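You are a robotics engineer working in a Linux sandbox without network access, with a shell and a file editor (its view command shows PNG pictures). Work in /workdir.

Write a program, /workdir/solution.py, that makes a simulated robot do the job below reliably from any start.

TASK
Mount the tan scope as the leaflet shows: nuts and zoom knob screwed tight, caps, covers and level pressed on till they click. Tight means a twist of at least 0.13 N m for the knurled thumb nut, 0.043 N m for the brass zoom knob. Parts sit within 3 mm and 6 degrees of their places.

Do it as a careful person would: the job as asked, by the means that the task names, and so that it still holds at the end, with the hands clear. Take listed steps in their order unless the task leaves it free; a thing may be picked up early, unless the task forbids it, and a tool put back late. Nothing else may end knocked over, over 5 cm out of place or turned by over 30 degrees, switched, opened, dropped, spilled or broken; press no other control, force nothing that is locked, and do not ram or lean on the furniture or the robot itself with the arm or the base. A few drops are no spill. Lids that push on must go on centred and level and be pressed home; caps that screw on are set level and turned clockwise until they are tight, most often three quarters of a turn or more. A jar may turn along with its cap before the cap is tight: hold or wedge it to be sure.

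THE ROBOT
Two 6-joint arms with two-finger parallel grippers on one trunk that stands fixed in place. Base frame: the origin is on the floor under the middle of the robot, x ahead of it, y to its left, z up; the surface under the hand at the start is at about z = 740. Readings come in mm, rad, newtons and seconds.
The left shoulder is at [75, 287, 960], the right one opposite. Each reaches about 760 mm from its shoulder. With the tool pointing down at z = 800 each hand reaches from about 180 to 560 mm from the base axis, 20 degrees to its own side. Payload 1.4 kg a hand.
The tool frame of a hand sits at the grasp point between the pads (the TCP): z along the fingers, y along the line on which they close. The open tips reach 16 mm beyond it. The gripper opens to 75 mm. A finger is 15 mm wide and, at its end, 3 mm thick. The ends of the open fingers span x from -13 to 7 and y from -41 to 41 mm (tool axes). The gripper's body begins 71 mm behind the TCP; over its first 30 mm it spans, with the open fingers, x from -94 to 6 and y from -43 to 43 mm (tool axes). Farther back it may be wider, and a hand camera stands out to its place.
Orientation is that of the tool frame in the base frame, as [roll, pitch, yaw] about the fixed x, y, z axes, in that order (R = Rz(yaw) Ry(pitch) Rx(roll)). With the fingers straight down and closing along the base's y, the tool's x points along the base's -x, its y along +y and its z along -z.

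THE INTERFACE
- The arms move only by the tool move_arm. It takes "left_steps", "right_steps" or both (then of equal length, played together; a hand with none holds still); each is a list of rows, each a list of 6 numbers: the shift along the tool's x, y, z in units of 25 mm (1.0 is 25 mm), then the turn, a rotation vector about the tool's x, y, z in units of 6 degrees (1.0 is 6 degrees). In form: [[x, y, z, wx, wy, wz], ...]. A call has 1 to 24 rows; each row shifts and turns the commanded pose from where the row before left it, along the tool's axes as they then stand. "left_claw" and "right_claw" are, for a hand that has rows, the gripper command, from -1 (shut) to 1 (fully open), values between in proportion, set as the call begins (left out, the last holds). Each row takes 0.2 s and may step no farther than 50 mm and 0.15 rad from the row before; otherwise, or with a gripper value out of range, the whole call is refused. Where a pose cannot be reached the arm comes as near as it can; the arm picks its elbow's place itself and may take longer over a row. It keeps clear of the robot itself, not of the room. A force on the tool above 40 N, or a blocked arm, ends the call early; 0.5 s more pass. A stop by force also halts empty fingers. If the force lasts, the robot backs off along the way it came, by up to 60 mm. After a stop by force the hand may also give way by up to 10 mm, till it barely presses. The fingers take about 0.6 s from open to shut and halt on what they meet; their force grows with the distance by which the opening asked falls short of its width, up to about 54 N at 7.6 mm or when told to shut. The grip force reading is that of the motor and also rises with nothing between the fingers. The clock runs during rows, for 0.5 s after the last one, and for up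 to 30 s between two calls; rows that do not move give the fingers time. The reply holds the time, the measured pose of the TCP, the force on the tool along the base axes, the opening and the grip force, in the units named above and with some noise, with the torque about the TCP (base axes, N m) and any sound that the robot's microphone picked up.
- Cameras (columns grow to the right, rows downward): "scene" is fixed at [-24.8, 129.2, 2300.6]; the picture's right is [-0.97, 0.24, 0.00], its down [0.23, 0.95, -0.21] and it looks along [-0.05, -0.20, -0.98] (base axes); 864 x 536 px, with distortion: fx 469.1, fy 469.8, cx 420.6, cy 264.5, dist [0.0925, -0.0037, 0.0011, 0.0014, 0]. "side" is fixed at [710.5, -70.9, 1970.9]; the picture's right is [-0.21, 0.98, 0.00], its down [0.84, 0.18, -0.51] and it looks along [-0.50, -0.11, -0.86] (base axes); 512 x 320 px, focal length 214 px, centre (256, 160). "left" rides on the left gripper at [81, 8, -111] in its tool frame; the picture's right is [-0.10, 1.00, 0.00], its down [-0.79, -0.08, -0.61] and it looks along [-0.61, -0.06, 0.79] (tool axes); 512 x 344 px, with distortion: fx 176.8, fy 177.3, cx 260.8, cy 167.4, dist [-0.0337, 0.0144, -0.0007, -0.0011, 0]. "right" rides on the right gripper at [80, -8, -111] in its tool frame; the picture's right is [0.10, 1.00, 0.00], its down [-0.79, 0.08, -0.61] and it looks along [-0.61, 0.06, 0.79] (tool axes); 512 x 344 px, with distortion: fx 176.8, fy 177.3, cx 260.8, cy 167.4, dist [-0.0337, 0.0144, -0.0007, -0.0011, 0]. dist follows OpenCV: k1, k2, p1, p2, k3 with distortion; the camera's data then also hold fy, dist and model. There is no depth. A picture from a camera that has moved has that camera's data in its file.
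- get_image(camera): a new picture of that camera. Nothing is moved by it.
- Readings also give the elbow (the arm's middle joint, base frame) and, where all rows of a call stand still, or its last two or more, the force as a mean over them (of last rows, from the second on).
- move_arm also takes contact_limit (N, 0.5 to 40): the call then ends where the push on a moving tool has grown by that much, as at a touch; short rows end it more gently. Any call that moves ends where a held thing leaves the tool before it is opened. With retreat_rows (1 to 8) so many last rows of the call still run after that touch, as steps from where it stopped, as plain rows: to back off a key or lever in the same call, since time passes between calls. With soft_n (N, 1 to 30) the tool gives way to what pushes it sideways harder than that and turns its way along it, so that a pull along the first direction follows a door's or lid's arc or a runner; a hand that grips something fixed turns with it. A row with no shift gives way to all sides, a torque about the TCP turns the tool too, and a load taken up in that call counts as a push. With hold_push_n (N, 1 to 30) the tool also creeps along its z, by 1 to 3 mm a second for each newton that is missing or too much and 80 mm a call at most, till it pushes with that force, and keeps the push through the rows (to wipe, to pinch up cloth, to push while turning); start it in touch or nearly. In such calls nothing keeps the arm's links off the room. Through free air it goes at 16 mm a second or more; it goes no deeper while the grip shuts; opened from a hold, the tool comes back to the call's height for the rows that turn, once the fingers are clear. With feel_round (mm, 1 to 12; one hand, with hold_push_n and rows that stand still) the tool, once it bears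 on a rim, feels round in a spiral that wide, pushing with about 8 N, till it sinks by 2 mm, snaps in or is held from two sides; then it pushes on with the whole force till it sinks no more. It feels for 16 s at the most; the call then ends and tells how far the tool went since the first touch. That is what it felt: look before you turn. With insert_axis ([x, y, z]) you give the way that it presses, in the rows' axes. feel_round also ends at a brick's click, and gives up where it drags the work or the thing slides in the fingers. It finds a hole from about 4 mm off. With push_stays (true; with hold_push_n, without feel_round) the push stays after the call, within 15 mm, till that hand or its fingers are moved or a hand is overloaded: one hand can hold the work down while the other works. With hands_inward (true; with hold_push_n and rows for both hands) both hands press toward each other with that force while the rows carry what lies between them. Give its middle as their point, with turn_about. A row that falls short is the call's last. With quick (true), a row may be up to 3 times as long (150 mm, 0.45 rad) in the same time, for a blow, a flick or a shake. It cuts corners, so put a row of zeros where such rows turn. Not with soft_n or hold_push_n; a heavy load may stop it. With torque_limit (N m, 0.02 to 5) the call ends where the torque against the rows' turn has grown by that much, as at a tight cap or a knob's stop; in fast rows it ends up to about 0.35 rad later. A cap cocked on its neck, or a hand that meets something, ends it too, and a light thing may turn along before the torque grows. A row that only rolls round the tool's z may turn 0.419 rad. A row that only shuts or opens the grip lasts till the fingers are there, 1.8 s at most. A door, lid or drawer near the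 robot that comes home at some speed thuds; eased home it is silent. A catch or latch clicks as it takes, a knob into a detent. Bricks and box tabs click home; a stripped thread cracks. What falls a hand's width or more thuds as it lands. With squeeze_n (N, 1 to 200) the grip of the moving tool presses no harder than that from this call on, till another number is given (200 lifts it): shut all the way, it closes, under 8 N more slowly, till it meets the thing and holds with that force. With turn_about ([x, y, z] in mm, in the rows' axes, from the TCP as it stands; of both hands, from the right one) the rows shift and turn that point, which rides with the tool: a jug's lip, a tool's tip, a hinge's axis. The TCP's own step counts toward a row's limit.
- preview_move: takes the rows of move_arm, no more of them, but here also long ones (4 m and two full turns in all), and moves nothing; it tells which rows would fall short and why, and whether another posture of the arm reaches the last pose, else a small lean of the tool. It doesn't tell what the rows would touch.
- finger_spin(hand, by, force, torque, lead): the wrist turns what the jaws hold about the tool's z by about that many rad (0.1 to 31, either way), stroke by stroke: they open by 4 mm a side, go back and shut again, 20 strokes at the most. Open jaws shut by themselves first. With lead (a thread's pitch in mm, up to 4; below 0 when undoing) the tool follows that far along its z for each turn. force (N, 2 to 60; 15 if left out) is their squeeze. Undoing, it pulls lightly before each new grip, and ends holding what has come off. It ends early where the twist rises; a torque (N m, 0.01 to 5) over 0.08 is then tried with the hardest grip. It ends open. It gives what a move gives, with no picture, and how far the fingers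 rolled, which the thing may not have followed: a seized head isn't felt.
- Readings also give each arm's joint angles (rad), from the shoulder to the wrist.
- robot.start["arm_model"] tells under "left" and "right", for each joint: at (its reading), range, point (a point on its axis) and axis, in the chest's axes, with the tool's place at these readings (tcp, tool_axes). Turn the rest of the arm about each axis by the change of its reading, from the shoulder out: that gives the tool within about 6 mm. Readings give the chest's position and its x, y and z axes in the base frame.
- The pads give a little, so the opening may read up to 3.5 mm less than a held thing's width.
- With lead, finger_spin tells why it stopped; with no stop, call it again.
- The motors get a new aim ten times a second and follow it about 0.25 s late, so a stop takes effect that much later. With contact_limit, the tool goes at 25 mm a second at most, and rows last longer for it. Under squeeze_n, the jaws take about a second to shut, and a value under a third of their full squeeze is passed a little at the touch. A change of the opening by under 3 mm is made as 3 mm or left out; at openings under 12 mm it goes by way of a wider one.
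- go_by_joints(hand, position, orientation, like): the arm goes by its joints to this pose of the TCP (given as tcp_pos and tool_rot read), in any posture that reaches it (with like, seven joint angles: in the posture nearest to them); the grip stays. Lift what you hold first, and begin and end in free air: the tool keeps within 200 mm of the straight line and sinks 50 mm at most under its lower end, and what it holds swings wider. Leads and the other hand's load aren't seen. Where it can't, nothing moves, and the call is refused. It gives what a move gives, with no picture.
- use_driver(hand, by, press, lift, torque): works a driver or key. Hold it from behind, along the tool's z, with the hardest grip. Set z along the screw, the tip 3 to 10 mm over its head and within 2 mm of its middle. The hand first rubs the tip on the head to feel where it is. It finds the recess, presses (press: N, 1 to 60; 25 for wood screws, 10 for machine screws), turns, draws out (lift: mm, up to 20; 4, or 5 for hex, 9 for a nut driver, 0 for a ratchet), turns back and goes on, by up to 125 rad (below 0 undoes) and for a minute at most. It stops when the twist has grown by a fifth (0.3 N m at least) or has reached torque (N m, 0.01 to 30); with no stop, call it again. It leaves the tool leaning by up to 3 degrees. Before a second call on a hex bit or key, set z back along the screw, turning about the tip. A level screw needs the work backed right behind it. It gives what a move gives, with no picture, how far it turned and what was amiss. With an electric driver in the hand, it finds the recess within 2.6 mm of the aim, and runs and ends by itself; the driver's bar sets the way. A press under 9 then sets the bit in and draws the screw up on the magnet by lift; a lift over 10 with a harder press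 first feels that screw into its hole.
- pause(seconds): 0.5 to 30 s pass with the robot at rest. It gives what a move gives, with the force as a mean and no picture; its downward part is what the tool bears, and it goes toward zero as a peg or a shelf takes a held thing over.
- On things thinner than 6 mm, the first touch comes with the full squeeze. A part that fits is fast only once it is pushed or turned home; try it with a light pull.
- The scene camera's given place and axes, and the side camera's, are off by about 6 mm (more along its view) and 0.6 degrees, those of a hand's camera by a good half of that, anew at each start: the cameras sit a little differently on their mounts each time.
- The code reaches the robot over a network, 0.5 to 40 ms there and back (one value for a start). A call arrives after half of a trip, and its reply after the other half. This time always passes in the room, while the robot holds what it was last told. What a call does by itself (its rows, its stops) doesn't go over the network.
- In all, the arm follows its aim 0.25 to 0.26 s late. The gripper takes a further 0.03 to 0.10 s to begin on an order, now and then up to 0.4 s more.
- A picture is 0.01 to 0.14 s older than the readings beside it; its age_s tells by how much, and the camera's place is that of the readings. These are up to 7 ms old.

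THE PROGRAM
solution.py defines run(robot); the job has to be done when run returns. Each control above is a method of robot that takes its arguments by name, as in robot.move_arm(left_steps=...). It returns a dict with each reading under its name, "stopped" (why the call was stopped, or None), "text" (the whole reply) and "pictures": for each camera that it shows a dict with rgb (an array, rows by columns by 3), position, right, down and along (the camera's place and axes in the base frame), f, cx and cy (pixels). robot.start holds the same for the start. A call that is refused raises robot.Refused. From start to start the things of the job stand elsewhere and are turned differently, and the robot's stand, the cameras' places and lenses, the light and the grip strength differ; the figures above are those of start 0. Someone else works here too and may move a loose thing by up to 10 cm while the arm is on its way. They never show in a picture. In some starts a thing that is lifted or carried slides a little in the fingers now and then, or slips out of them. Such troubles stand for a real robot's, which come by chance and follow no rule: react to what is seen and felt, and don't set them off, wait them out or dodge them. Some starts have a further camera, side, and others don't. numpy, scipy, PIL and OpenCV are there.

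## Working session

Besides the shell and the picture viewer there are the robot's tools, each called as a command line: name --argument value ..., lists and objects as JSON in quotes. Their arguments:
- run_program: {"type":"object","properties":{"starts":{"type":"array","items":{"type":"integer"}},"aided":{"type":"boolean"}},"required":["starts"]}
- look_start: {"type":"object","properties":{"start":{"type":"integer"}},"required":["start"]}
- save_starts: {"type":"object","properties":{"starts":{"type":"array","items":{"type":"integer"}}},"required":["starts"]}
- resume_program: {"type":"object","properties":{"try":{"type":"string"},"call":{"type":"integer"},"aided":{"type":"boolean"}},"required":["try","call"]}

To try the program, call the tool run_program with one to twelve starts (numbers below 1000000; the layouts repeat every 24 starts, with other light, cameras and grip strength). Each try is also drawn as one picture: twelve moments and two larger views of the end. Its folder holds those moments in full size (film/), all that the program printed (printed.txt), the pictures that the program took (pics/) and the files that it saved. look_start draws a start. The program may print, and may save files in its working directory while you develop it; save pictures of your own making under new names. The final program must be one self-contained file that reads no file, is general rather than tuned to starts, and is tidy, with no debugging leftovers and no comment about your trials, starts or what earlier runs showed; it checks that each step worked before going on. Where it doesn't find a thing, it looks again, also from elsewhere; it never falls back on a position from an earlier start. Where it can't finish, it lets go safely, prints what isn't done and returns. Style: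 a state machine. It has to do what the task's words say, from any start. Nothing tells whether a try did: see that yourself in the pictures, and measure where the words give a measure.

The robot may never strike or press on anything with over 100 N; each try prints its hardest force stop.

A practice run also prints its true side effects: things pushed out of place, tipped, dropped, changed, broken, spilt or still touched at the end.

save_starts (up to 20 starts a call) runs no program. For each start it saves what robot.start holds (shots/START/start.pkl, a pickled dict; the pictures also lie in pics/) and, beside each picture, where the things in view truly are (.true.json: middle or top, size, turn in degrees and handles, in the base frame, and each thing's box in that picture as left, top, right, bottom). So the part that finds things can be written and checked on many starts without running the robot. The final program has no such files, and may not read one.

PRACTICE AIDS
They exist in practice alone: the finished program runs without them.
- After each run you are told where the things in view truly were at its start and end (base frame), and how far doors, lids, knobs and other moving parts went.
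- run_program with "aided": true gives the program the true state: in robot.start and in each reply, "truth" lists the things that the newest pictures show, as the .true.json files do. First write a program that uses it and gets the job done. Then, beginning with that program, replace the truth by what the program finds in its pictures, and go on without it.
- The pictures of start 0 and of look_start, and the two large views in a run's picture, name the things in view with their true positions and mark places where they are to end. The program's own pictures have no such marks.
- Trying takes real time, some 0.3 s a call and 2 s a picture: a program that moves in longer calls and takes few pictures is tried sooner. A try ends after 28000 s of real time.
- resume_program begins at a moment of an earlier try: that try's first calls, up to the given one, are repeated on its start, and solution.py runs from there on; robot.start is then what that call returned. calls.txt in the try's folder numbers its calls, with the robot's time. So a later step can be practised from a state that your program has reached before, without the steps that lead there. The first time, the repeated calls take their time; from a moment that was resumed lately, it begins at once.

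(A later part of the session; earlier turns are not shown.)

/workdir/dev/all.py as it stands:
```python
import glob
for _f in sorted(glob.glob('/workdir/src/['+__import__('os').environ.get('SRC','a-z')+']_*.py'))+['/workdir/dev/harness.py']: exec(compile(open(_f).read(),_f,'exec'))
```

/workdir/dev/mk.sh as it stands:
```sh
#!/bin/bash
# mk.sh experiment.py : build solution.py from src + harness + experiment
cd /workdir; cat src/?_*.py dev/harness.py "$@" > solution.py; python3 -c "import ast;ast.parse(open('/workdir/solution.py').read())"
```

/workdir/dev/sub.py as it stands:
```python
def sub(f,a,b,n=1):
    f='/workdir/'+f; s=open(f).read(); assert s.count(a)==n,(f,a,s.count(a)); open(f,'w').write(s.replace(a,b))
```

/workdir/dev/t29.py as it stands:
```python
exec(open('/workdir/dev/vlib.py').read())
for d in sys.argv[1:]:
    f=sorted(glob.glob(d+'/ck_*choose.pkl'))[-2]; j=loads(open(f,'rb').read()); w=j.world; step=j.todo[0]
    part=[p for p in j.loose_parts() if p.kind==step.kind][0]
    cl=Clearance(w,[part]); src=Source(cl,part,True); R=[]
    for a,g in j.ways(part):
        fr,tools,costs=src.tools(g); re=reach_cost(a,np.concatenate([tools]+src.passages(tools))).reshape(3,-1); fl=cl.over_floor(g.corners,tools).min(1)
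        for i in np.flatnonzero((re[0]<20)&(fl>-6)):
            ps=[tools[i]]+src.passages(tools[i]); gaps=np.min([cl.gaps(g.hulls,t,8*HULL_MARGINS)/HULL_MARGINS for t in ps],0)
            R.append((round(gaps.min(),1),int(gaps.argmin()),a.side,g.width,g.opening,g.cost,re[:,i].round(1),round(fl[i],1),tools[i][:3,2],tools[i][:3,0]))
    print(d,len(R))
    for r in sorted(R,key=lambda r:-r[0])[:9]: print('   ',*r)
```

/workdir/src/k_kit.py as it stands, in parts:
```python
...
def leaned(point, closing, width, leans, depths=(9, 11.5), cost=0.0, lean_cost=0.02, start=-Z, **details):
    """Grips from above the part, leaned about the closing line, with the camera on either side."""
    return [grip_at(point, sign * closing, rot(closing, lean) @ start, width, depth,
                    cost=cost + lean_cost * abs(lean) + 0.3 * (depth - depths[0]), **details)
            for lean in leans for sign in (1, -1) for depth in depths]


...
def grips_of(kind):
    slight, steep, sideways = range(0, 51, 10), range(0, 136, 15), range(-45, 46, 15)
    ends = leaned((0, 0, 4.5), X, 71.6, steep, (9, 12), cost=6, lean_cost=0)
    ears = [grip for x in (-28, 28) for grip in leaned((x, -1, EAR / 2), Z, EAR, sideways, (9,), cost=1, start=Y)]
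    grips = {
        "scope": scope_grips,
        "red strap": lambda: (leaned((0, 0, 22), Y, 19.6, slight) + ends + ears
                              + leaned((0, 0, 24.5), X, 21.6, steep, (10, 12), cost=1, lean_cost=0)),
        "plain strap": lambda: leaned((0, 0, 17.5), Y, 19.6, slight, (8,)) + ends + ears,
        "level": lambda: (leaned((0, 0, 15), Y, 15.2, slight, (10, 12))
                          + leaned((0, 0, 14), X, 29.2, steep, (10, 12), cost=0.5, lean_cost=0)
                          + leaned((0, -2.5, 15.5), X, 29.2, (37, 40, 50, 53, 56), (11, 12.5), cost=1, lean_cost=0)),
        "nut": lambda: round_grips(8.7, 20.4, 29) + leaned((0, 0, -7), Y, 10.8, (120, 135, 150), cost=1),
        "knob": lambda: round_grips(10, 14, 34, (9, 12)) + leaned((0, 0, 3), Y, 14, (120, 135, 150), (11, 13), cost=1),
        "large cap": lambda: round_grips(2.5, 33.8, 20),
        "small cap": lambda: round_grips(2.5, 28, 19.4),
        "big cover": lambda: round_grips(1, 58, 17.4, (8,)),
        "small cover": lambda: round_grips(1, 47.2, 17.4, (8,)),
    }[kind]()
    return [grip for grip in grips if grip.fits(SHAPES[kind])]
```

```bash
cd /workdir; cat src/h_world.py; cat src/g_arm.py
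```

```text
# ---------------------------------------------------------------------------
# The scene: looking at it and keeping clear of it
# ---------------------------------------------------------------------------

TABLE_TOP = 740.0
LYING = spreads((2, 2, 0.5), (0.6, 0.6, 8))
PROPPED = spreads((3, 3, 4), (10, 10, 8))
CREEP = spreads((0.2, 0.03, 0.2), (0.05, 0.4, 0.05))
PART_KINDS = ["scope", "red strap", "plain strap", "nut", "nut", "nut", "nut", "knob",
              "large cap", "small cap", "big cover", "small cover", "level"]


def fingertips_only(edges):
    return (edges.local[:, 2] > -38) & (edges.local[:, 0] > -30) & (edges.outward != 0)


class World:
    def __init__(self, robot):
        self.belief = belief = Belief()
        self.heard = []
        self.arms = [Arm(robot, belief, side, self.heard) for side in ("left", "right")]
        self.board = Body(belief, "board", spread=spreads(0, 0))
        self.table = Body(belief, "table", self.board, spreads(0, 0))
        self.stands = Body(belief, "stands", self.board, spreads((0.5, 0.5, 0.2), 0.03))
        self.jig = Body(belief, "jig", self.board, spreads((1, 1, 0.2), (0.1, 0.1, 0.3)))
        self.fixtures = [self.board, self.table, self.stands, self.jig]
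        self.parts = [Body(belief, kind) for kind in PART_KINDS]

    def part(self, kind):
        return next(part for part in self.parts if part.kind == kind)

    def other(self, arm):
        return self.arms[arm is self.arms[0]]

    def bodies(self):
        return [body for body in self.fixtures + self.parts + [arm.hand for arm in self.arms] if body.found]

    def missing(self):
        return [part for part in self.parts if not part.found]

    def resting(self):
        """The parts that have been found and aren't in a hand."""
        return [part for part in self.parts if part.found and not isinstance(part.parent, Hand)]

    def on_board(self, body):
        return inverse(self.board.pose) @ body.pose

    def scene(self, arm):
        """Each body's mesh and its pose before an arm's camera."""
        eye = inverse(arm.camera.pose)
        return [(body.mesh, eye @ body.pose) for body in self.bodies()]

    def locate_board(self, pictures):
        """Lays one picture of each hand flat on the table and slides the board's outline over their green."""
        cell, top = 6.0, TABLE_TOP + BOARD_THICKNESS
        places = np.moveaxis(np.mgrid[40:820:cell, -800:800:cell, top:top + 1], 0, -1)[:, :, 0]
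        green = np.zeros(places.shape[:2], np.float32)
        for arm, picture in zip(self.arms, pictures):
            flat = flatten(apply(inverse(arm.camera.pose), places))
            pixels = picture.pixels(flat)
            tones = tone(picture.sample(picture.opponent, pixels))
            seen = picture.inside(pixels) & (np.abs(flat) < 1.8).all(-1) & (tones[..., 0] > math.log(80))
            green += np.clip((0.04 - tones[..., 1]) / 0.06, -1, 1) * seen
        half = np.rint(BOARD_HALF / cell).astype(int) + 8
        offsets = np.moveaxis(np.mgrid[-half[0]:half[0] + 1, -half[1]:half[1] + 1], 0, -1) * cell
        best = 0.0
        for yaw in range(-9, 10, 3):
            beyond = (np.abs(offsets @ rot(Z, yaw)[:2, :2]) - BOARD_HALF).max(-1)
            scores = cv2.matchTemplate(green, np.float32((beyond < 0) - 0.7 * (np.abs(beyond - 20) < 20)), cv2.TM_CCORR)
            if scores.max() > best:
                best = scores.max()
                middle = places[tuple(np.unravel_index(scores.argmax(), scores.shape) + half)]
                self.board.set(None, pose(middle, rot(Z, yaw)), spreads((22, 22, 2), (0.1, 0.1, 2.5)))
        return best * cell ** 2 > BOARD_HALF.prod()

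    def picture(self, arm, picture):
        """A new picture with the colour cast taken out, by the board's green."""
        picture = picture or arm.picture()
        pixels = np.mgrid[4:picture.width:9, 4:picture.height:9].reshape(2, -1).T
        material = cast(self.scene(arm), picture.flat(pixels))[2]
        colours = picture.rgb[pixels[:, 1], pixels[:, 0]][material == MATERIAL["green"]]
        colours = colours[(colours[:, 1] > 0.97 * colours.max(1)) & (colours[:, 1] > 45)]
        if len(colours) > 60:
            arm.gain = np.array(LOOKS["green"][0]) / np.median(colours, 0)
        picture.balance(np.ones(3) if arm.gain is None else arm.gain)
        return picture

    def fit(self, arm, picture, group, jolt=None):
        """Fits bodies to a picture as one; a jolt is further doubt of the first, along its parent's axes."""
        bodies, body = self.bodies(), group[0]
        doubt = body.doubt_against(arm.camera) + fit_bias(body.mesh, inverse(arm.camera.pose) @ body.pose)
        if jolt is not None:
            axes = both(arm.camera.pose).T @ both(body.parent.pose if body.parent else np.eye(4))
            doubt = doubt + axes @ np.diag(jolt ** 2) @ axes.T
        return Fit(picture, self.scene(arm), [bodies.index(member) for member in group], doubt,
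                   fingertips_only if body.kind == "hand" else None)

    def learn(self, arm, body, fit, extra=np.zeros(6)):
        bias = fit_bias(body.mesh, inverse(arm.camera.pose) @ body.pose) + np.diag(extra ** 2)
        self.belief.learn(body.motion_against(arm.camera), *fit.softened(bias))

    def jolts_of(self, body):
        """How far a body may have been moved unnoticed: a little, or a good deal."""
        if body is self.board:
            return [spreads((4, 4, 0.1), (0.02, 0.02, 0.6))]
        if body is self.jig:
            return [spreads((4, 4, 0.1), (0.05, 0.05, 3)), spreads((16, 16, 0.1), (0.05, 0.05, 9))]
        if isinstance(body.parent, Hand):
            return [spreads((2.5, 0.4, 2.5), (2, 8, 2)), spreads((5, 0.5, 5), (4, 16, 4))]
        return [spreads((2.5, 2.5, 1.5), (3, 3, 5))]

    def refit(self, arm, picture, body, fit):
        """A poor fit gives way to a clearly better one farther off."""
        for jolt, poor in zip(self.jolts_of(body), (0.62, 0.3)):
            if fit.share < poor and fit.amount > 15:
                wide = self.fit(arm, picture, [body], jolt)
                if wide.amount > 15 and wide.share > max(1.2 * fit.share + 0.05, 0.35):
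                    body.loosen(jolt)
                    return wide
        return fit

    def look(self, arm, watch=(), picture=None):
        """Takes a picture and corrects the belief by it. Watched bodies may have been jolted."""
        picture = self.picture(arm, picture)
        if np.trace(self.board.doubt_against(arm.camera)[3:, 3:]) > (1.2 * DEG) ** 2:
            standing = [part for part in self.resting() if part.parent is self.board]
            fit = self.fit(arm, picture, [self.board, self.stands, self.jig] + standing)
            if fit.share > 0.2:
                self.learn(arm, self.board, fit, spreads(1.0, 0.3))
        held = [part for part in self.parts if isinstance(part.parent, Hand)]
        for part in held:
            part.loosen(CREEP)
        fits = {}
        for body in [self.jig, self.board, self.stands] + self.resting() + held + [arm.hand] * (not arm.held):
            fits[body] = self.fit(arm, picture, [body])
            if body in (self.jig, self.board, *held, *watch):
                fits[body] = self.refit(arm, picture, body, fits[body])
            if fits[body].good:
                self.learn(arm, body, fits[body])
        return View(self, arm, picture, fits)

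    def floors(self, points):
        """The height of what a thing would lie on, at points of the board's frame."""
        on_jig = (np.abs(apply(inverse(self.jig.local), points)[..., :2]) < PLATE_HALF).all(-1)
        on_board = (np.abs(points[..., :2]) < BOARD_HALF).all(-1)
        return np.where(on_jig, PLATE_TOP, np.where(on_board, 0.0, -BOARD_THICKNESS))

    def bears(self, mesh, local):
        """Whether a thing would lie on something here, and not in it."""
        points = apply(local, mesh.cloud)
        gaps = points[:, 2] - self.floors(points)
        return gaps.min() < 3 and (gaps < -2.5).mean() < 0.06


class View:
    """A picture with each body's fit, and the places that the board and the hands had before its camera."""

    def __init__(self, world, arm, picture, fits):
        self.picture, self.fits = picture, fits
        self.eye = inverse(arm.camera.pose) @ world.board.pose
        self.moving = [(body.mesh, inverse(arm.camera.pose) @ body.pose)
                       for other in world.arms for body in (other.hand, other.held) if body]
        self.guesses = {}


class Clearance:
    """Measures how far the hand stays from what stands on the table now, and from some (mesh, pose) pairs."""

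    def __init__(self, world, without=(), besides=()):
        things = [(body.mesh, body.pose) for body in [world.stands, world.jig] + world.parts
                  if body.found and body not in without]
        self.things = np.vstack([apply(frame, mesh.cloud) for mesh, frame in things + list(besides)])
        self.points = np.vstack([self.things, apply(world.board.pose, BOARD_RIM)]).T.copy()
        self.to_board = inverse(world.board.pose)

    def over_floor(self, corners, tools):
        """How far each corner is from the board and the table, at one tool pose or a stack of them."""
        frames = self.to_board @ tools
        x, y, z = np.moveaxis(frames[..., :3, :3] @ corners.T + frames[..., :3, 3:], -2, 0)
        beside = np.maximum(np.abs(x) - BOARD_HALF[0], np.abs(y) - BOARD_HALF[1])
        return np.minimum(z + BOARD_THICKNESS, np.maximum(z, beside))

    def gaps(self, hulls, tool, limits):
        """Each hull's distance from the table and the things on it, up to its limit."""
        corners = [hull.corners for hull in hulls]
        every, starts = np.vstack(corners), np.cumsum([0] + [len(part) for part in corners[:-1]])
        floors = np.minimum.reduceat(self.over_floor(every, tool), starts)
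        extent, undo = apply(tool, every), inverse(tool)
        near = undo[:3, :3] @ within(self.points, extent.min(0) - 25, extent.max(0) + 25) + undo[:3, 3:]
        return np.minimum(floors, [hull.distance(near, limit) for hull, limit in zip(hulls, limits)])

    def of(self, hulls, tool):
        return self.gaps(hulls, tool, [25.0] * len(hulls)).min()

    def of_hand(self, hulls, tool):
        """The fingertips' clearance; the rest of the hand needs more, so its clearance counts less."""
        gaps = self.gaps(hulls, tool, 8 * HULL_MARGINS)
        return np.minimum(gaps / HULL_MARGINS, gaps * HULL_MARGINS ** 2).min()

    def overhang(self, tool):
        """How far the hand reaches out over the board's far side and ends, where other things may stand."""
        corners = apply(self.to_board @ tool, np.vstack([hull.corners for hull in hand_hulls(40, 40)]))
        far = corners[:, 0] - 0.3 * corners[:, 2] - BOARD_HALF[0]
        ends = np.abs(corners[:, 1]) - 0.5 * corners[:, 2] - BOARD_HALF[1]
        return max(far.max(), ends.max(), 0.0)


# ---------------------------------------------------------------------------
# One arm: its readings, its moves and its fingers
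# ---------------------------------------------------------------------------

WIDEST = 75.0
SCOPE_WEIGHT = 0.55
PLAY = spreads(1.2, 0.25)
STILL = [0.0] * 6


class Trouble(Exception):
    """A step went wrong in a way that looking again may mend."""


def reading_of(reply, side):
    return pose(reply[side + "_tcp_pos"], Rotation.from_euler("xyz", reply[side + "_tool_rot"]).as_matrix())


class Hand(Frame):
    """The tool frame: the last link and a little play that changes as the arm moves."""

    kind, found, opening = "hand", True, WIDEST

    @property
    def mesh(self):
        return hand_shape(round(self.opening, 1))


class Arm:
    def __init__(self, robot, belief, side, heard):
        self.robot, self.side, self.heard = robot, side, heard
        self.sign = 1 if side == "left" else -1
        self.links = Linkage(belief, side)
        self.hand = Hand(belief, self.links, pose(), PLAY)
        self.command = reading_of(robot.start, side)
        self.mount = inverse(self.command) @ Picture(robot.start["pictures"][side]).given
        self.camera = Frame(belief, self.hand, self.mount, spreads((3, 2.5, 4), 0.3))
        self.held = self.held_width = self.gain = None
        self.trim, self.mishaps = np.zeros(6), []
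        self.links.follow(joints_from_reading(side, robot.start[side + "_joint angles"]), self.command)
        self.take(robot.start)

    @property
    def tool(self):
        return self.hand.pose

    def follow(self, joints, reading):
        keep = math.exp(-travel_between(self.links.reading, reading) / 300)
        lag = self.links.lag
        self.links.follow(joints, reading)
        self.hand.correct(-(1 - keep) * twist_between(pose(), self.hand.local))
        self.hand.forget(keep, PLAY * math.sqrt(1.005 - keep ** 2 + 0.02 * abs(lag - self.links.lag)[0]))

    def take(self, reply):
        """Takes in the readings after a call."""
        self.follow(joints_from_reading(self.side, reply[self.side + "_joint angles"]), reading_of(reply, self.side))
        self.hand.opening = reply[self.side + "_gripper_width"]
        text = reply.get("text", "")
        self.stopped, self.fell_short = reply.get("stopped"), "short by" in text
        self.heard += [line for line in text.splitlines() if line.startswith("heard")]

    def picture(self):
        """A new picture. Its camera's place tells whether the arm has crept since the last readings."""
        picture = Picture(self.robot.get_image(camera=self.side)["pictures"][self.side])
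        reading, links = picture.given @ inverse(self.mount), self.links
        if travel_between(links.reading, reading) > 0.6:
            self.follow(solve(self.side, reading @ inverse(links.residue)), reading)
        return picture

    def joints_for(self, tools):
        return self.links.joints_for(tools @ inverse(self.hand.local))

    def tool_at(self, joints):
        return self.reading_at(joints + self.links.effects @ self.links.values) @ self.hand.local

    def balls_at(self, tools, opening):
        return Balls(self.side, self.joints_for(tools), opening)

    def shyness(self, tools):
        """A cost for tool poses near those where something has just gone wrong."""
        return sum(5 * np.exp(-(travel_between(tools, mishap) / 60) ** 2) for mishap in self.mishaps)

    def reading_at(self, joints):
        return forward(self.side, joints) @ self.links.residue

    def command_for(self, tool, force=(0, 0, 0)):
        """The command under which the soft joints hold the tool at a pose while it pushes with a force."""
        joints = self.joints_for(tool)
        _, points, axes = chain(self.side, joints)
        bend = np.cross(axes, tool[:3, 3] - points) @ force / STIFFNESS
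        return nudged(self.reading_at(joints + bend), self.trim)

    def send(self, rows, opening=None, **options):
        options[self.side + "_steps"] = rows
        if opening is not None:
            options[self.side + "_claw"] = float(np.clip(2 * opening / WIDEST - 1, -1, 1))
        self.take(self.robot.move_arm(**options))

    def drive(self, commands, rest=0, step=45.0, **options):
        """Takes the commanded pose through these poses, a row or more each; False if the move was stopped."""
        rows = []
        for command in commands:
            start, twist = self.command, twist_between(self.command, command)
            count = math.ceil(max(norm(twist[:3]) / step, norm(twist[3:]) / (0.4 if "quick" in options else 0.14), 0.1))
            for share in np.arange(1, count + 1) / count:
                move = inverse(self.command) @ nudged(start, share * twist)
                rows.append(np.r_[move[:3, 3] / 25, rotvec(move) / (6 * DEG)].tolist())
                self.command = nudged(start, share * twist)
        rows += [STILL] * rest
        for part in np.array_split(rows, math.ceil(len(rows) / 24)):
            self.send(part.tolist(), **options)
            if self.stopped or self.fell_short:
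                self.command = self.links.reading
                return False
        return True

    def glide(self, tool, step=10.0, gain=1.0, **options):
        """Moves the tool straight to a pose, 'step' millimetres a row at most."""
        twist = gain * twist_between(self.links.reading, self.reading_at(self.joints_for(tool)))
        count = max(math.ceil(norm(twist[:3]) / step), math.ceil(norm(twist[3:]) / (step / 100)), 1)
        return self.drive([nudged(self.command, twist * k / count) for k in range(1, count + 1)], **options)

    def miss(self, tool):
        twist = twist_between(self.tool, tool)
        return math.hypot(norm(twist[:3]), 25 * norm(twist[3:]))

    def settle(self, tool, within=1.0, tries=4):
        """The joints stick and slip, so the last millimetre takes several cautious steps."""
        for _ in range(tries):
            miss = self.miss(tool)
            if miss < within or norm(self.command[:3, 3] - self.links.reading[:3, 3]) > 14:
                break
            self.glide(tool, 6.0, max(0.55, 1 - 1 / miss))
        if self.miss(tool) < 4:
            self.trim = twist_between(self.links.reading, self.command)
        return self.miss(tool)

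    def sweep(self, path, **options):
        """Follows a finely sampled joint path, easing in and out."""
        commands = [self.command] + [self.reading_at(joints) for joints in path[1:]]
        steps = [twist_between(a, b) for a, b in zip(commands, commands[1:])]
        length = np.r_[0, np.cumsum([max(norm(step[:3]) / 42, norm(step[3:]) / 0.13) for step in steps])]
        count = math.ceil(length[-1] + 2)
        speeds = np.minimum(np.minimum(np.arange(1, count + 1) / 2, np.arange(count, 0, -1) / 3), 1)
        rows = []
        for mark in np.cumsum(speeds) / speeds.sum() * length[-1]:
            k = min(np.searchsorted(length, mark), len(steps)) - 1
            rows.append(nudged(commands[k], steps[k] * (mark - length[k]) / max(length[k + 1] - length[k], 1e-9)))
        arrived = self.drive(rows, rest=1, **options)
        # After a stop the command is known only roughly, and every rest in free air tells a little about it.
        self.command = nudged(self.command, 0.25 * twist_between(self.command, self.links.reading))
        return arrived

    def fingers(self, opening, **options):
        self.send([STILL], opening=opening, **options)
        return self.hand.opening

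    def pick_up(self, part, grip):
        """The shut pads centre the part and square it, unless it was far askew;
        along them it stays where it was seen."""
        part.hand_to(self.hand)
        ideal = inverse(grip.local)
        seen, point = part.mesh.nearest_spin(part.local, ideal), apply(ideal, grip.point)
        slip, tilt = (apply(seen, grip.point) - point) * (1, 0, 1), twist_between(ideal, seen)[3:]
        askew = (tilt - np.clip(tilt, -5 * DEG, 5 * DEG)) * (0.7, 0, 0.7)
        part.local = pose(point + slip, turn(askew + Y * tilt)) @ pose(-point) @ ideal
        squareness = (0.4, 2, 0.4) if part.mesh.round else (1.2, 2, 1.2)
        part.forget(np.array([1, 0, 1, 0, 1, 0]), spreads((0.6, 0.2, 0.6), squareness + np.abs(askew) / DEG))
        self.held, self.held_width = part, self.hand.opening
        self.links.load = SCOPE_WEIGHT if part.kind == "scope" else 0.0

    def part_with(self):
        self.held, self.links.load = None, 0.0

    def grips(self):
        return self.hand.opening > max(self.held_width - 6, 2)
```

```bash
cd /workdir; export OMP_NUM_THREADS=1; python3 dev/t29.py /tmp/fake_start15 2>&1 | cut -c1-220; python3 - <<'E'
import json,glob
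for s in (15,):
    seen={}
    for f in glob.glob(f'/workdir/shots/{s}/pics/*.true.json'):
        for t in json.load(open(f))['things']: seen[(t['name'],tuple(t['centre']))]=t
    for k,t in sorted(seen.items()): print(t['name'],t['centre'],t['yaw'],t['tilt'])
E
cat src/e_kinematics.py
```

```text
/tmp/fake_start15 47
    -4.0 5 right 29.2 42.2 1.45 [0.3 0.3 0.3] -4.0 [ 0.52 -0.41 -0.74] [-0.16  0.81 -0.56]
    -4.1 5 right 29.2 42.2 1.45 [0.3 0.3 0.3] -4.1 [ 0.51 -0.37 -0.77] [-0.19  0.83 -0.52]
    -4.2 4 right 29.2 42.2 0.5 [0.4 0.4 0.4] -4.2 [ 0.32 -0.13 -0.94] [ 0.37 -0.89  0.25]
    -4.2 5 right 29.2 42.2 1.45 [0.3 0.3 0.3] -4.2 [ 0.53 -0.45 -0.71] [-0.13  0.79 -0.6 ]
    -4.3 5 right 29.2 42.2 0.5 [0.5 0.5 0.5] -4.3 [ 0.39 -0.6  -0.7 ] [-0.24  0.67 -0.7 ]
    -4.4 4 right 29.2 42.2 1.1 [0.4 0.4 0.4] -4.4 [ 0.43 -0.08 -0.9 ] [ 0.35 -0.91  0.24]
    -4.4 4 right 29.2 42.2 1.1 [0.5 0.6 0.5] -4.4 [ 0.32  0.16 -0.93] [ 0.44 -0.9   0.  ]
    -4.4 5 right 29.2 42.2 1.0 [0.4 0.4 0.4] -4.4 [ 0.45 -0.49 -0.74] [-0.2   0.75 -0.63]
    -4.5 4 right 29.2 42.2 0.5 [0.5 0.5 0.5] -4.5 [ 0.32 -0.4  -0.86] [ 0.33 -0.8   0.5 ]
big lens cover [356.0, -294.0, 781.0] 0.0 90
brass zoom knob [410.0, -500.0, 776.0] -90.0 0
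green work board [430.0, -130.0, 761.0] -90.0 0
knurled thumb nut [292.0, -293.0, 762.0] -8.0 90
knurled thumb nut [478.0, -535.0, 762.0] 38.0 90
knurled thumb nut [566.0, -538.0, 762.0] -14.0 90
knurled thumb nut [602.0, -302.0, 750.0] 28.0 90
large turret cap [251.0, -115.0, 757.0] 87.0 90
plain ring strap [347.0, -570.0, 750.0] 89.0 0
red spirit level [603.0, -227.0, 748.0] 116.0 90
ring strap with red seat [257.0, -204.0, 753.0] 173.0 0
scope mount jig [430.0, -130.0, 789.0] -90.0 0
small lens cover [371.0, 234.0, 775.0] 0.0 90
small turret cap [360.0, 151.0, 766.0] -90.0 90
tan scope [540.0, 85.0, 789.0] -90.0 0
# ---------------------------------------------------------------------------
# Kinematics of one arm: swing, shoulder, elbow, wrist pitch, wrist lean, roll
# ---------------------------------------------------------------------------

SHOULDER = {"left": np.array([60.0, 300.0, 960.0]), "right": np.array([60.0, -300.0, 960.0])}
HIP, UPPER_ARM, FOREARM, WRIST_LINK = 20.0, 264.0, np.array([245.0, 0.0, 60.0]), 74.0
WRIST_TO_TCP = np.array([44.0, 0.0, 166.3])
CHEST_CORNER = np.array([166.0, 880.0])  # x of its front and z of its top
LOWEST = np.array([-1.7, -1.53, 0.3, -1.53, -1.53, -2.05])
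HIGHEST = np.array([1.7, 2.05, 3.05, 1.53, 1.53, 2.05])
STIFFNESS = 1000 * np.array([290.0, 290.0, 200.0, 16.0, 15.0, 8.0])  # N mm for each radian


def joints_from_reading(side, angles):
    sign = 1 if side == "right" else -1
    return np.array([sign * angles[0], angles[1], angles[3], angles[4],
                     sign * (math.pi / 2 - angles[5]), -sign * angles[6]])


def chain(side, joints):
    """The tool's pose, and a point on each joint's axis with that axis; the joints may be a stack."""
    angles = np.moveaxis(joints, -1, 0)
    swing = spun(Z, angles[0])
    shoulder = SHOULDER[side] + swing[..., 0] * HIP
    elbow = shoulder + (swing @ spun(Y, angles[1]))[..., 2] * UPPER_ARM
    knuckle = elbow + swing @ spun(Y, angles[1] + angles[2] - math.pi / 2) @ FOREARM
    pitched = swing @ spun(Y, angles[1:4].sum(0) - math.pi)
    wrist = knuckle - pitched[..., 2] * WRIST_LINK
    leaned = pitched @ spun(X, angles[4])
    axes = leaned @ spun(Z, angles[5]) @ DOWN
    return (pose(wrist + axes @ WRIST_TO_TCP, axes),
            np.stack([shoulder - swing[..., 0] * HIP, shoulder, elbow, knuckle, wrist, wrist], -2),
            np.stack([swing[..., 2]] + [swing[..., 1]] * 3 + [pitched[..., 0], leaned[..., 2]], -2))


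def forward(side, joints):
    return chain(side, joints)[0]


def solve(side, tools):
    """Joints for one tool pose or a stack of them; past full stretch the elbow goes beyond its limit."""
    axes = tools[..., :3, :3]
    wrist = tools[..., :3, 3] - axes @ WRIST_TO_TCP - SHOULDER[side]
    swing = np.arctan2(wrist[..., 1], wrist[..., 0])
    level = axes @ DOWN
    cos, sin = np.cos(swing)[..., None], np.sin(swing)[..., None]
    ahead = cos * level[..., 0, :] + sin * level[..., 1, :]
    aside = cos * level[..., 1, :] - sin * level[..., 0, :]
    pitch = np.arctan2(ahead[..., 2], level[..., 2, 2])
    out = np.hypot(wrist[..., 0], wrist[..., 1]) - HIP + WRIST_LINK * np.sin(pitch)
    up = wrist[..., 2] + WRIST_LINK * np.cos(pitch)
    forearm = norm(FOREARM)
    fold = (out ** 2 + up ** 2 - UPPER_ARM ** 2 - forearm ** 2) / (2 * UPPER_ARM * forearm)
    bend = np.arccos(np.clip(fold, -1, 1))
    shoulder = np.arctan2(out, up) - np.arctan2(forearm * np.sin(bend), UPPER_ARM + forearm * np.cos(bend))
    elbow = bend + math.atan2(FOREARM[2], FOREARM[0])
    return np.stack([swing, shoulder, elbow - np.maximum(fold - 1, 0), pitch + math.pi - shoulder - elbow,
                     -np.arcsin(np.clip(aside[..., 2], -1, 1)), np.arctan2(aside[..., 0], aside[..., 1])], -1)


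def room_in_joints(joints):
    """Distance to the nearest joint limit; a nearly straight elbow counts as one."""
    room = np.minimum(joints - LOWEST, HIGHEST - joints)
    room[..., 2] = np.minimum(room[..., 2], (joints[..., 2] - LOWEST[2] - 0.1) / 3)
    return room.min(-1)


class Balls:
    """An arm as a cluster of balls, at one set of joint angles or a stack of them."""

    HAND_RADII, LINK_RADII = np.array([18, 18, 52, 52, 42, 28]), np.array([54, 54, 54, 50, 45, 45, 45])

    def __init__(self, side, joints, opening):
        tool, points, _ = chain(side, joints)
        hand = np.array([(-15, opening / 2, -10, 1), (-15, -opening / 2, -10, 1), (-44, 14, -92, 1), (-44, -14, -92, 1),
                         (-44, 0, -166, 1), (72, 0, -132, 1)])
        self.hand = hand @ tool[..., :3, :].swapaxes(-1, -2)
        self.shoulder, self.elbow, knuckle = (points[..., k:k + 1, :] for k in (1, 2, 3))
        self.links = np.concatenate([self.shoulder + (self.elbow - self.shoulder) * k / 4 for k in (1, 2, 3, 4)]
                                    + [self.elbow + (knuckle - self.elbow) * k / 3 for k in (1, 2, 3)], -2)

    def room_at_trunk(self):
        """How far the hand is from the chest and from its own upper arm."""
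        beyond = self.hand[..., ::2] - CHEST_CORNER
        chest = np.linalg.norm(np.maximum(beyond, 0), axis=-1) + np.minimum(beyond.max(-1), 0)
        upper_arm = gap_to_line(self.hand, self.shoulder, self.elbow) - self.LINK_RADII[0]
        return (np.minimum(chest, upper_arm) - self.HAND_RADII).min(-1)

    def room_beside(self, other):
        mine, theirs = (np.concatenate([balls.hand, balls.links], -2) for balls in (self, other))
        radii = np.r_[self.HAND_RADII, self.LINK_RADII]
        return (np.linalg.norm(mine[..., None, :] - theirs, axis=-1) - radii[:, None] - radii).min((-1, -2))


def gravity_torques(tool, points, axes, load):
    """N m on each joint from the links' weight and a load (kg) at the fingers."""
    masses = [(1, 1.47, points[1:3].mean(0)), (2, 0.98, points[2:4].mean(0)), (3, 0.87, points[4]),
              (5, 0.7, apply(tool, (-41, 0, -91))), (5, load, tool[:3, 3])]
    torques = np.zeros(6)
    for last, mass, centre in masses:
        moments = (np.cross(centre - points, -Z) * axes).sum(1)
        torques[:last + 1] += 9.81e-3 * mass * moments[:last + 1]
    return torques
```

```bash
cd /workdir; export OMP_NUM_THREADS=1; python3 - <<'E'
exec(open('/workdir/dev/sub.py').read())
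sub('src/k_kit.py','''    grips = {
        "scope": scope_grips,''','''    tips = [grip for x in (-10.5, 10.5) for grip in leaned((x, -3, 14), Z, 12, sideways, (9,), cost=5, start=Y)]
    grips = {
        "scope": scope_grips,''')
sub('src/k_kit.py','''(leaned((0, 0, 15), Y, 15.2, slight, (10, 12))
''','''(leaned((0, 0, 15), Y, 15.2, slight, (10, 12)) + tips
''')
E
python3 dev/t28.py /tmp/fake_start15 2>&1 | cut -c1-220; cat dev/t23.py; cat dev/vlib.py | head -30
```

```text
/tmp/fake_start15 level board [ 430. -130.  752.] at [ 178. -106.   -4.] [-0.45  0.9  -0.  ]
  near []
  takes 2 reachable 5 gives 10
    1.5 4 right 12 25.0 4.7 0.0 88 [ 0.28  0.01 -0.96] [-0.85 -0.46 -0.26]
    0.4 5 right 12 25.0 1.7 0.0 76 [ 0.4   0.32 -0.86] [-0.8  -0.33 -0.5 ]
    -0.2 8 right 12 25.0 0.5 0.0 68 [ 0.45  0.22 -0.87] [-0.78 -0.39 -0.5 ]
    -0.2 4 right 12 25.0 3.6 0.0 81 [ 0.34 -0.1  -0.94] [-0.84 -0.49 -0.25]
    -1.2 5 right 12 25.0 2.9 0.0 84 [ 0.35  0.41 -0.84] [-0.83 -0.28 -0.48]
exec(open('/workdir/dev/all.py').read()); exec(open('/workdir/dev/wrap.py').read())
def log(*a): print(*[str(x) for x in a]) if a[0]=='  plan' else 0
def save(*a): pass
class R: n=0; t=0; truth=None
CTX['rec']=R()
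for f in sys.argv[1:]:
    run,n=f.split(':'); j,state=load_ck(run+'/../'+run,int(n)); CTX['job']=j; print(f,j.todo[0].name,end=' ')
    try: j.choose()
    except Trouble as e: print('TROUBLE',e)
_s=open('/workdir/dev/ovv.py').read(); exec(_s[:_s.index("if __name__")]); exec(open('/workdir/dev/wrap.py').read())
def log(*a): pass
def save(*a): pass
class R: n=0; t=0; truth=None
CTX['rec']=R()
class V: pass
def view_of(run,n):
    pic,scene,kinds=load_view(run+'/../'+run if 0 else run,n); v=V(); v.picture=pic; v.eye=scene[kinds.index('board')][1]
    v.moving=[s for s,k in zip(scene,kinds) if k=='hand']; v.guesses={}; return v
def view_numbers(run): return sorted(int(os.path.basename(f).split('_')[1]) for f in glob.glob(f'/workdir/runs/{run}/v_*.pkl'))
def first_ck(run): return loads(open(sorted(glob.glob(f'/workdir/runs/{run}/ck_*choose.pkl'))[0],'rb').read())
```

```bash
cd /workdir; ls shots/15/pics; python3 - <<'E'
import cv2,numpy as np
ims=[]
for s in (15,14,19,3):
    im=cv2.imread(f'/workdir/shots/{s}/pics/000_scene.png'); 
    ims.append(cv2.resize(im[40:290,270:700],None,fx=2,fy=2,interpolation=cv2.INTER_CUBIC))
cv2.imwrite('/tmp/m.png',np.vstack([np.hstack(ims[:2]),np.hstack(ims[2:])]))
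E
```

```text
000_left.json
000_left.png
000_left.true.json
000_right.json
000_right.png
000_right.true.json
000_scene.json
000_scene.png
000_scene.true.json
000_side.json
000_side.png
000_side.true.json
```

View /tmp/m.png

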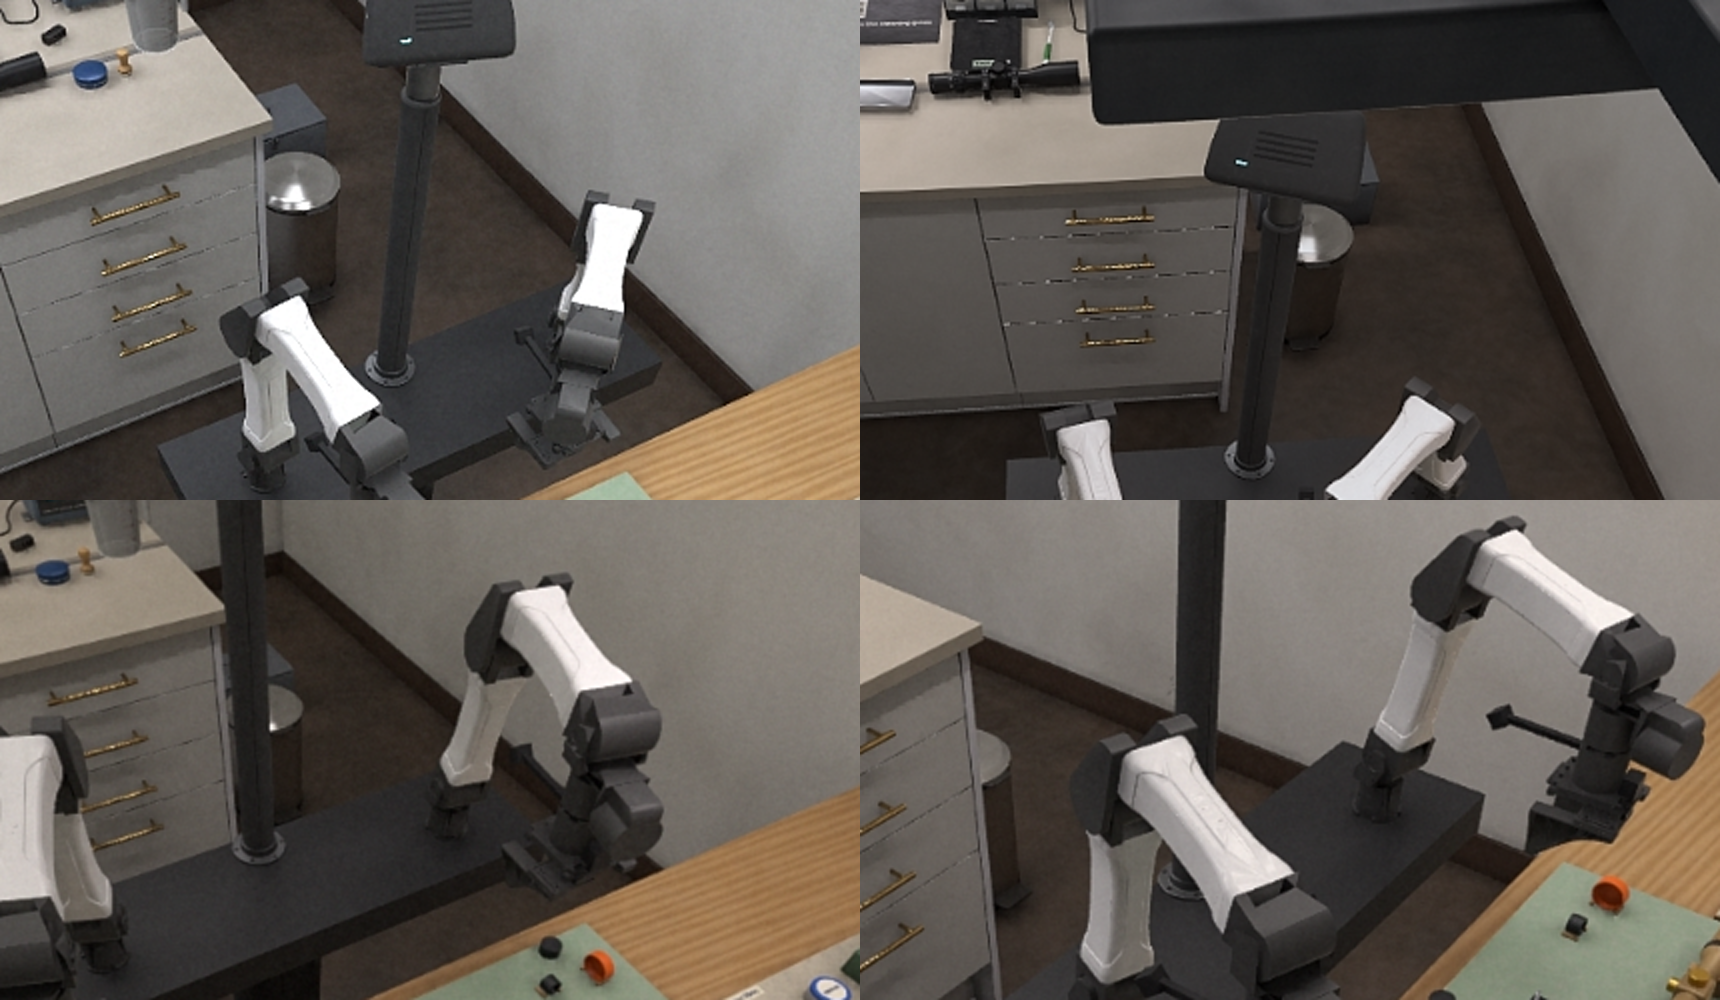

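```bash
cd /workdir; python3 - <<'E'
import cv2,numpy as np
ims=[]
for s in (15,14):
    im=cv2.imread(f'/workdir/shots/{s}/pics/000_scene.png'); 
    ims.append(cv2.resize(im[250:536,200:750],None,fx=1.8,fy=1.8,interpolation=cv2.INTER_CUBIC))
cv2.imwrite('/tmp/m.png',np.vstack(ims))
E
```

```text
(no output)
```

View /tmp/m.png

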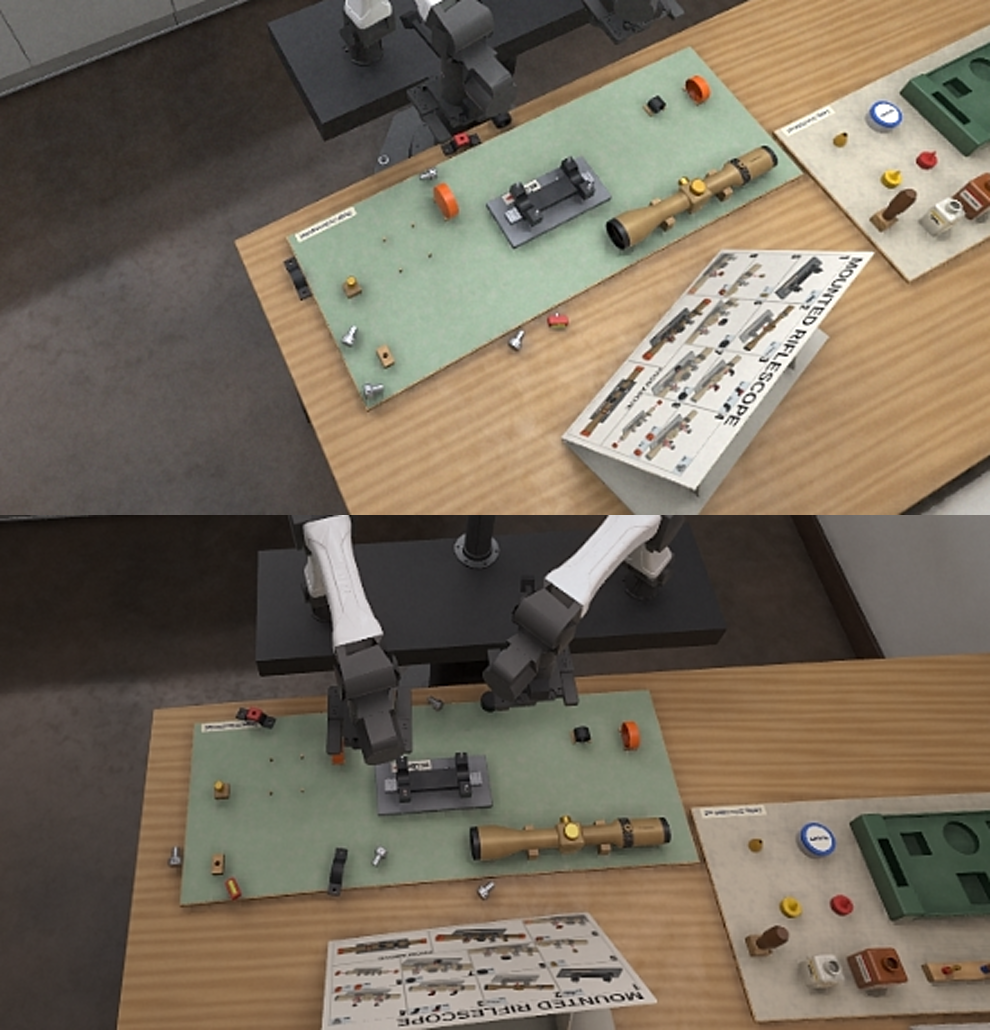

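```bash
cd /workdir; export OMP_NUM_THREADS=1; time python3 dev/fake.py 15 > /dev/null 2>&1; grep -E "plan|TROUBLE|CRASH|END" /tmp/fake_start15/log.txt | cut -c1-150 | tail -12; dev/mk.sh dev/wrap.py
```

```text
  plan nut [ 136. -408.   10.] right Site cost 9.8 (2.8 1.0 0.2) w 29 take z,x [ 0.53 -0.13 -0.84] [-0.81  0.2  -0.55] leave [ 0.23  0.01 -0.97] [-0.9
  plan nut [-105.  -45.   10.] right Seat cost 2.8 (0.6 1.7 0.6) w 20.4 take z,x [ 0.07 -0.34 -0.94] [ 0.03 -0.94  0.34] leave [ 0.72 -0.6  -0.34] [-0
  plan nut [ 172. -172.   -2.] right Seat cost 21.5 (0.6 20.6 0.3) w 20.4 take z,x [ 0.48 -0.12 -0.87] [ 0.33 -0.89  0.31] leave [ 0.47  0.81 -0.34] [
  plan knob [ -20. -370.   24.] right Seat cost 0.5 (0.0 0.2 0.2) w 14 take z,x [ 0.5  -0.41 -0.77] [-0.59  0.5  -0.64] leave [ 0.32  0.56 -0.77] [-0.
  plan large cap [-179.   15.    5.] left Seat cost 6.5 (0.6 1.2 4.7) w 33.8 take z,x [-0.18 -0.08 -0.98] [-0.98  0.06  0.17] leave [ 0.98 -0.   -0.17
  plan small cap [-70. 281.  14.] left Seat cost 7.2 (0.6 3.0 3.6) w 28 take z,x [ 0.5   0.   -0.87] [-0.87 -0.   -0.5 ] leave [ 0.5  -0.   -0.87] [-0
  plan big cover [ -74. -164.   29.] right Seat cost 4.6 (0.0 1.9 2.7) w 58 take z,x [ 0.17  0.17 -0.97] [ 0.03 -0.98 -0.17] leave [ 0.34  0.17 -0.93]
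  plan small cover [-59. 364.  23.] left Seat cost 3.5 (0.0 0.2 3.2) w 47.2 take z,x [-0. -0. -1.] [ 0.  1. -0.] leave [ 0.94 -0.   -0.34] [0. 1. 0.] 
  plan level [ 178. -106.   -4.] right Site cost 37.0 (5.6 14.4 3.4) w 12 take z,x [ 0.4   0.32 -0.86] [-0.81 -0.32 -0.49] leave [ 0.43  0.25 -0.87] [
  plan level [-85. 171.   8.] left Site cost 10.6 (1.4 1.8 2.1) w 29.2 take z,x [ 0.39 -0.66 -0.64] [-0.32  0.55 -0.77] leave [-0.32 -0.56 -0.77] [-0.
  plan level [-90. 195.   0.] right Seat cost 2.2 (0.6 0.4 1.2) w 15.2 take z,x [-0. -0. -1.] [ 0.86 -0.51 -0.  ] leave [-0.  0. -1.] [-1. -0.  0.] 0.
END [] t 1100 calls 890 cpu 108
real	1m49.074s
user	1m47.661s
sys	0m0.816s
```

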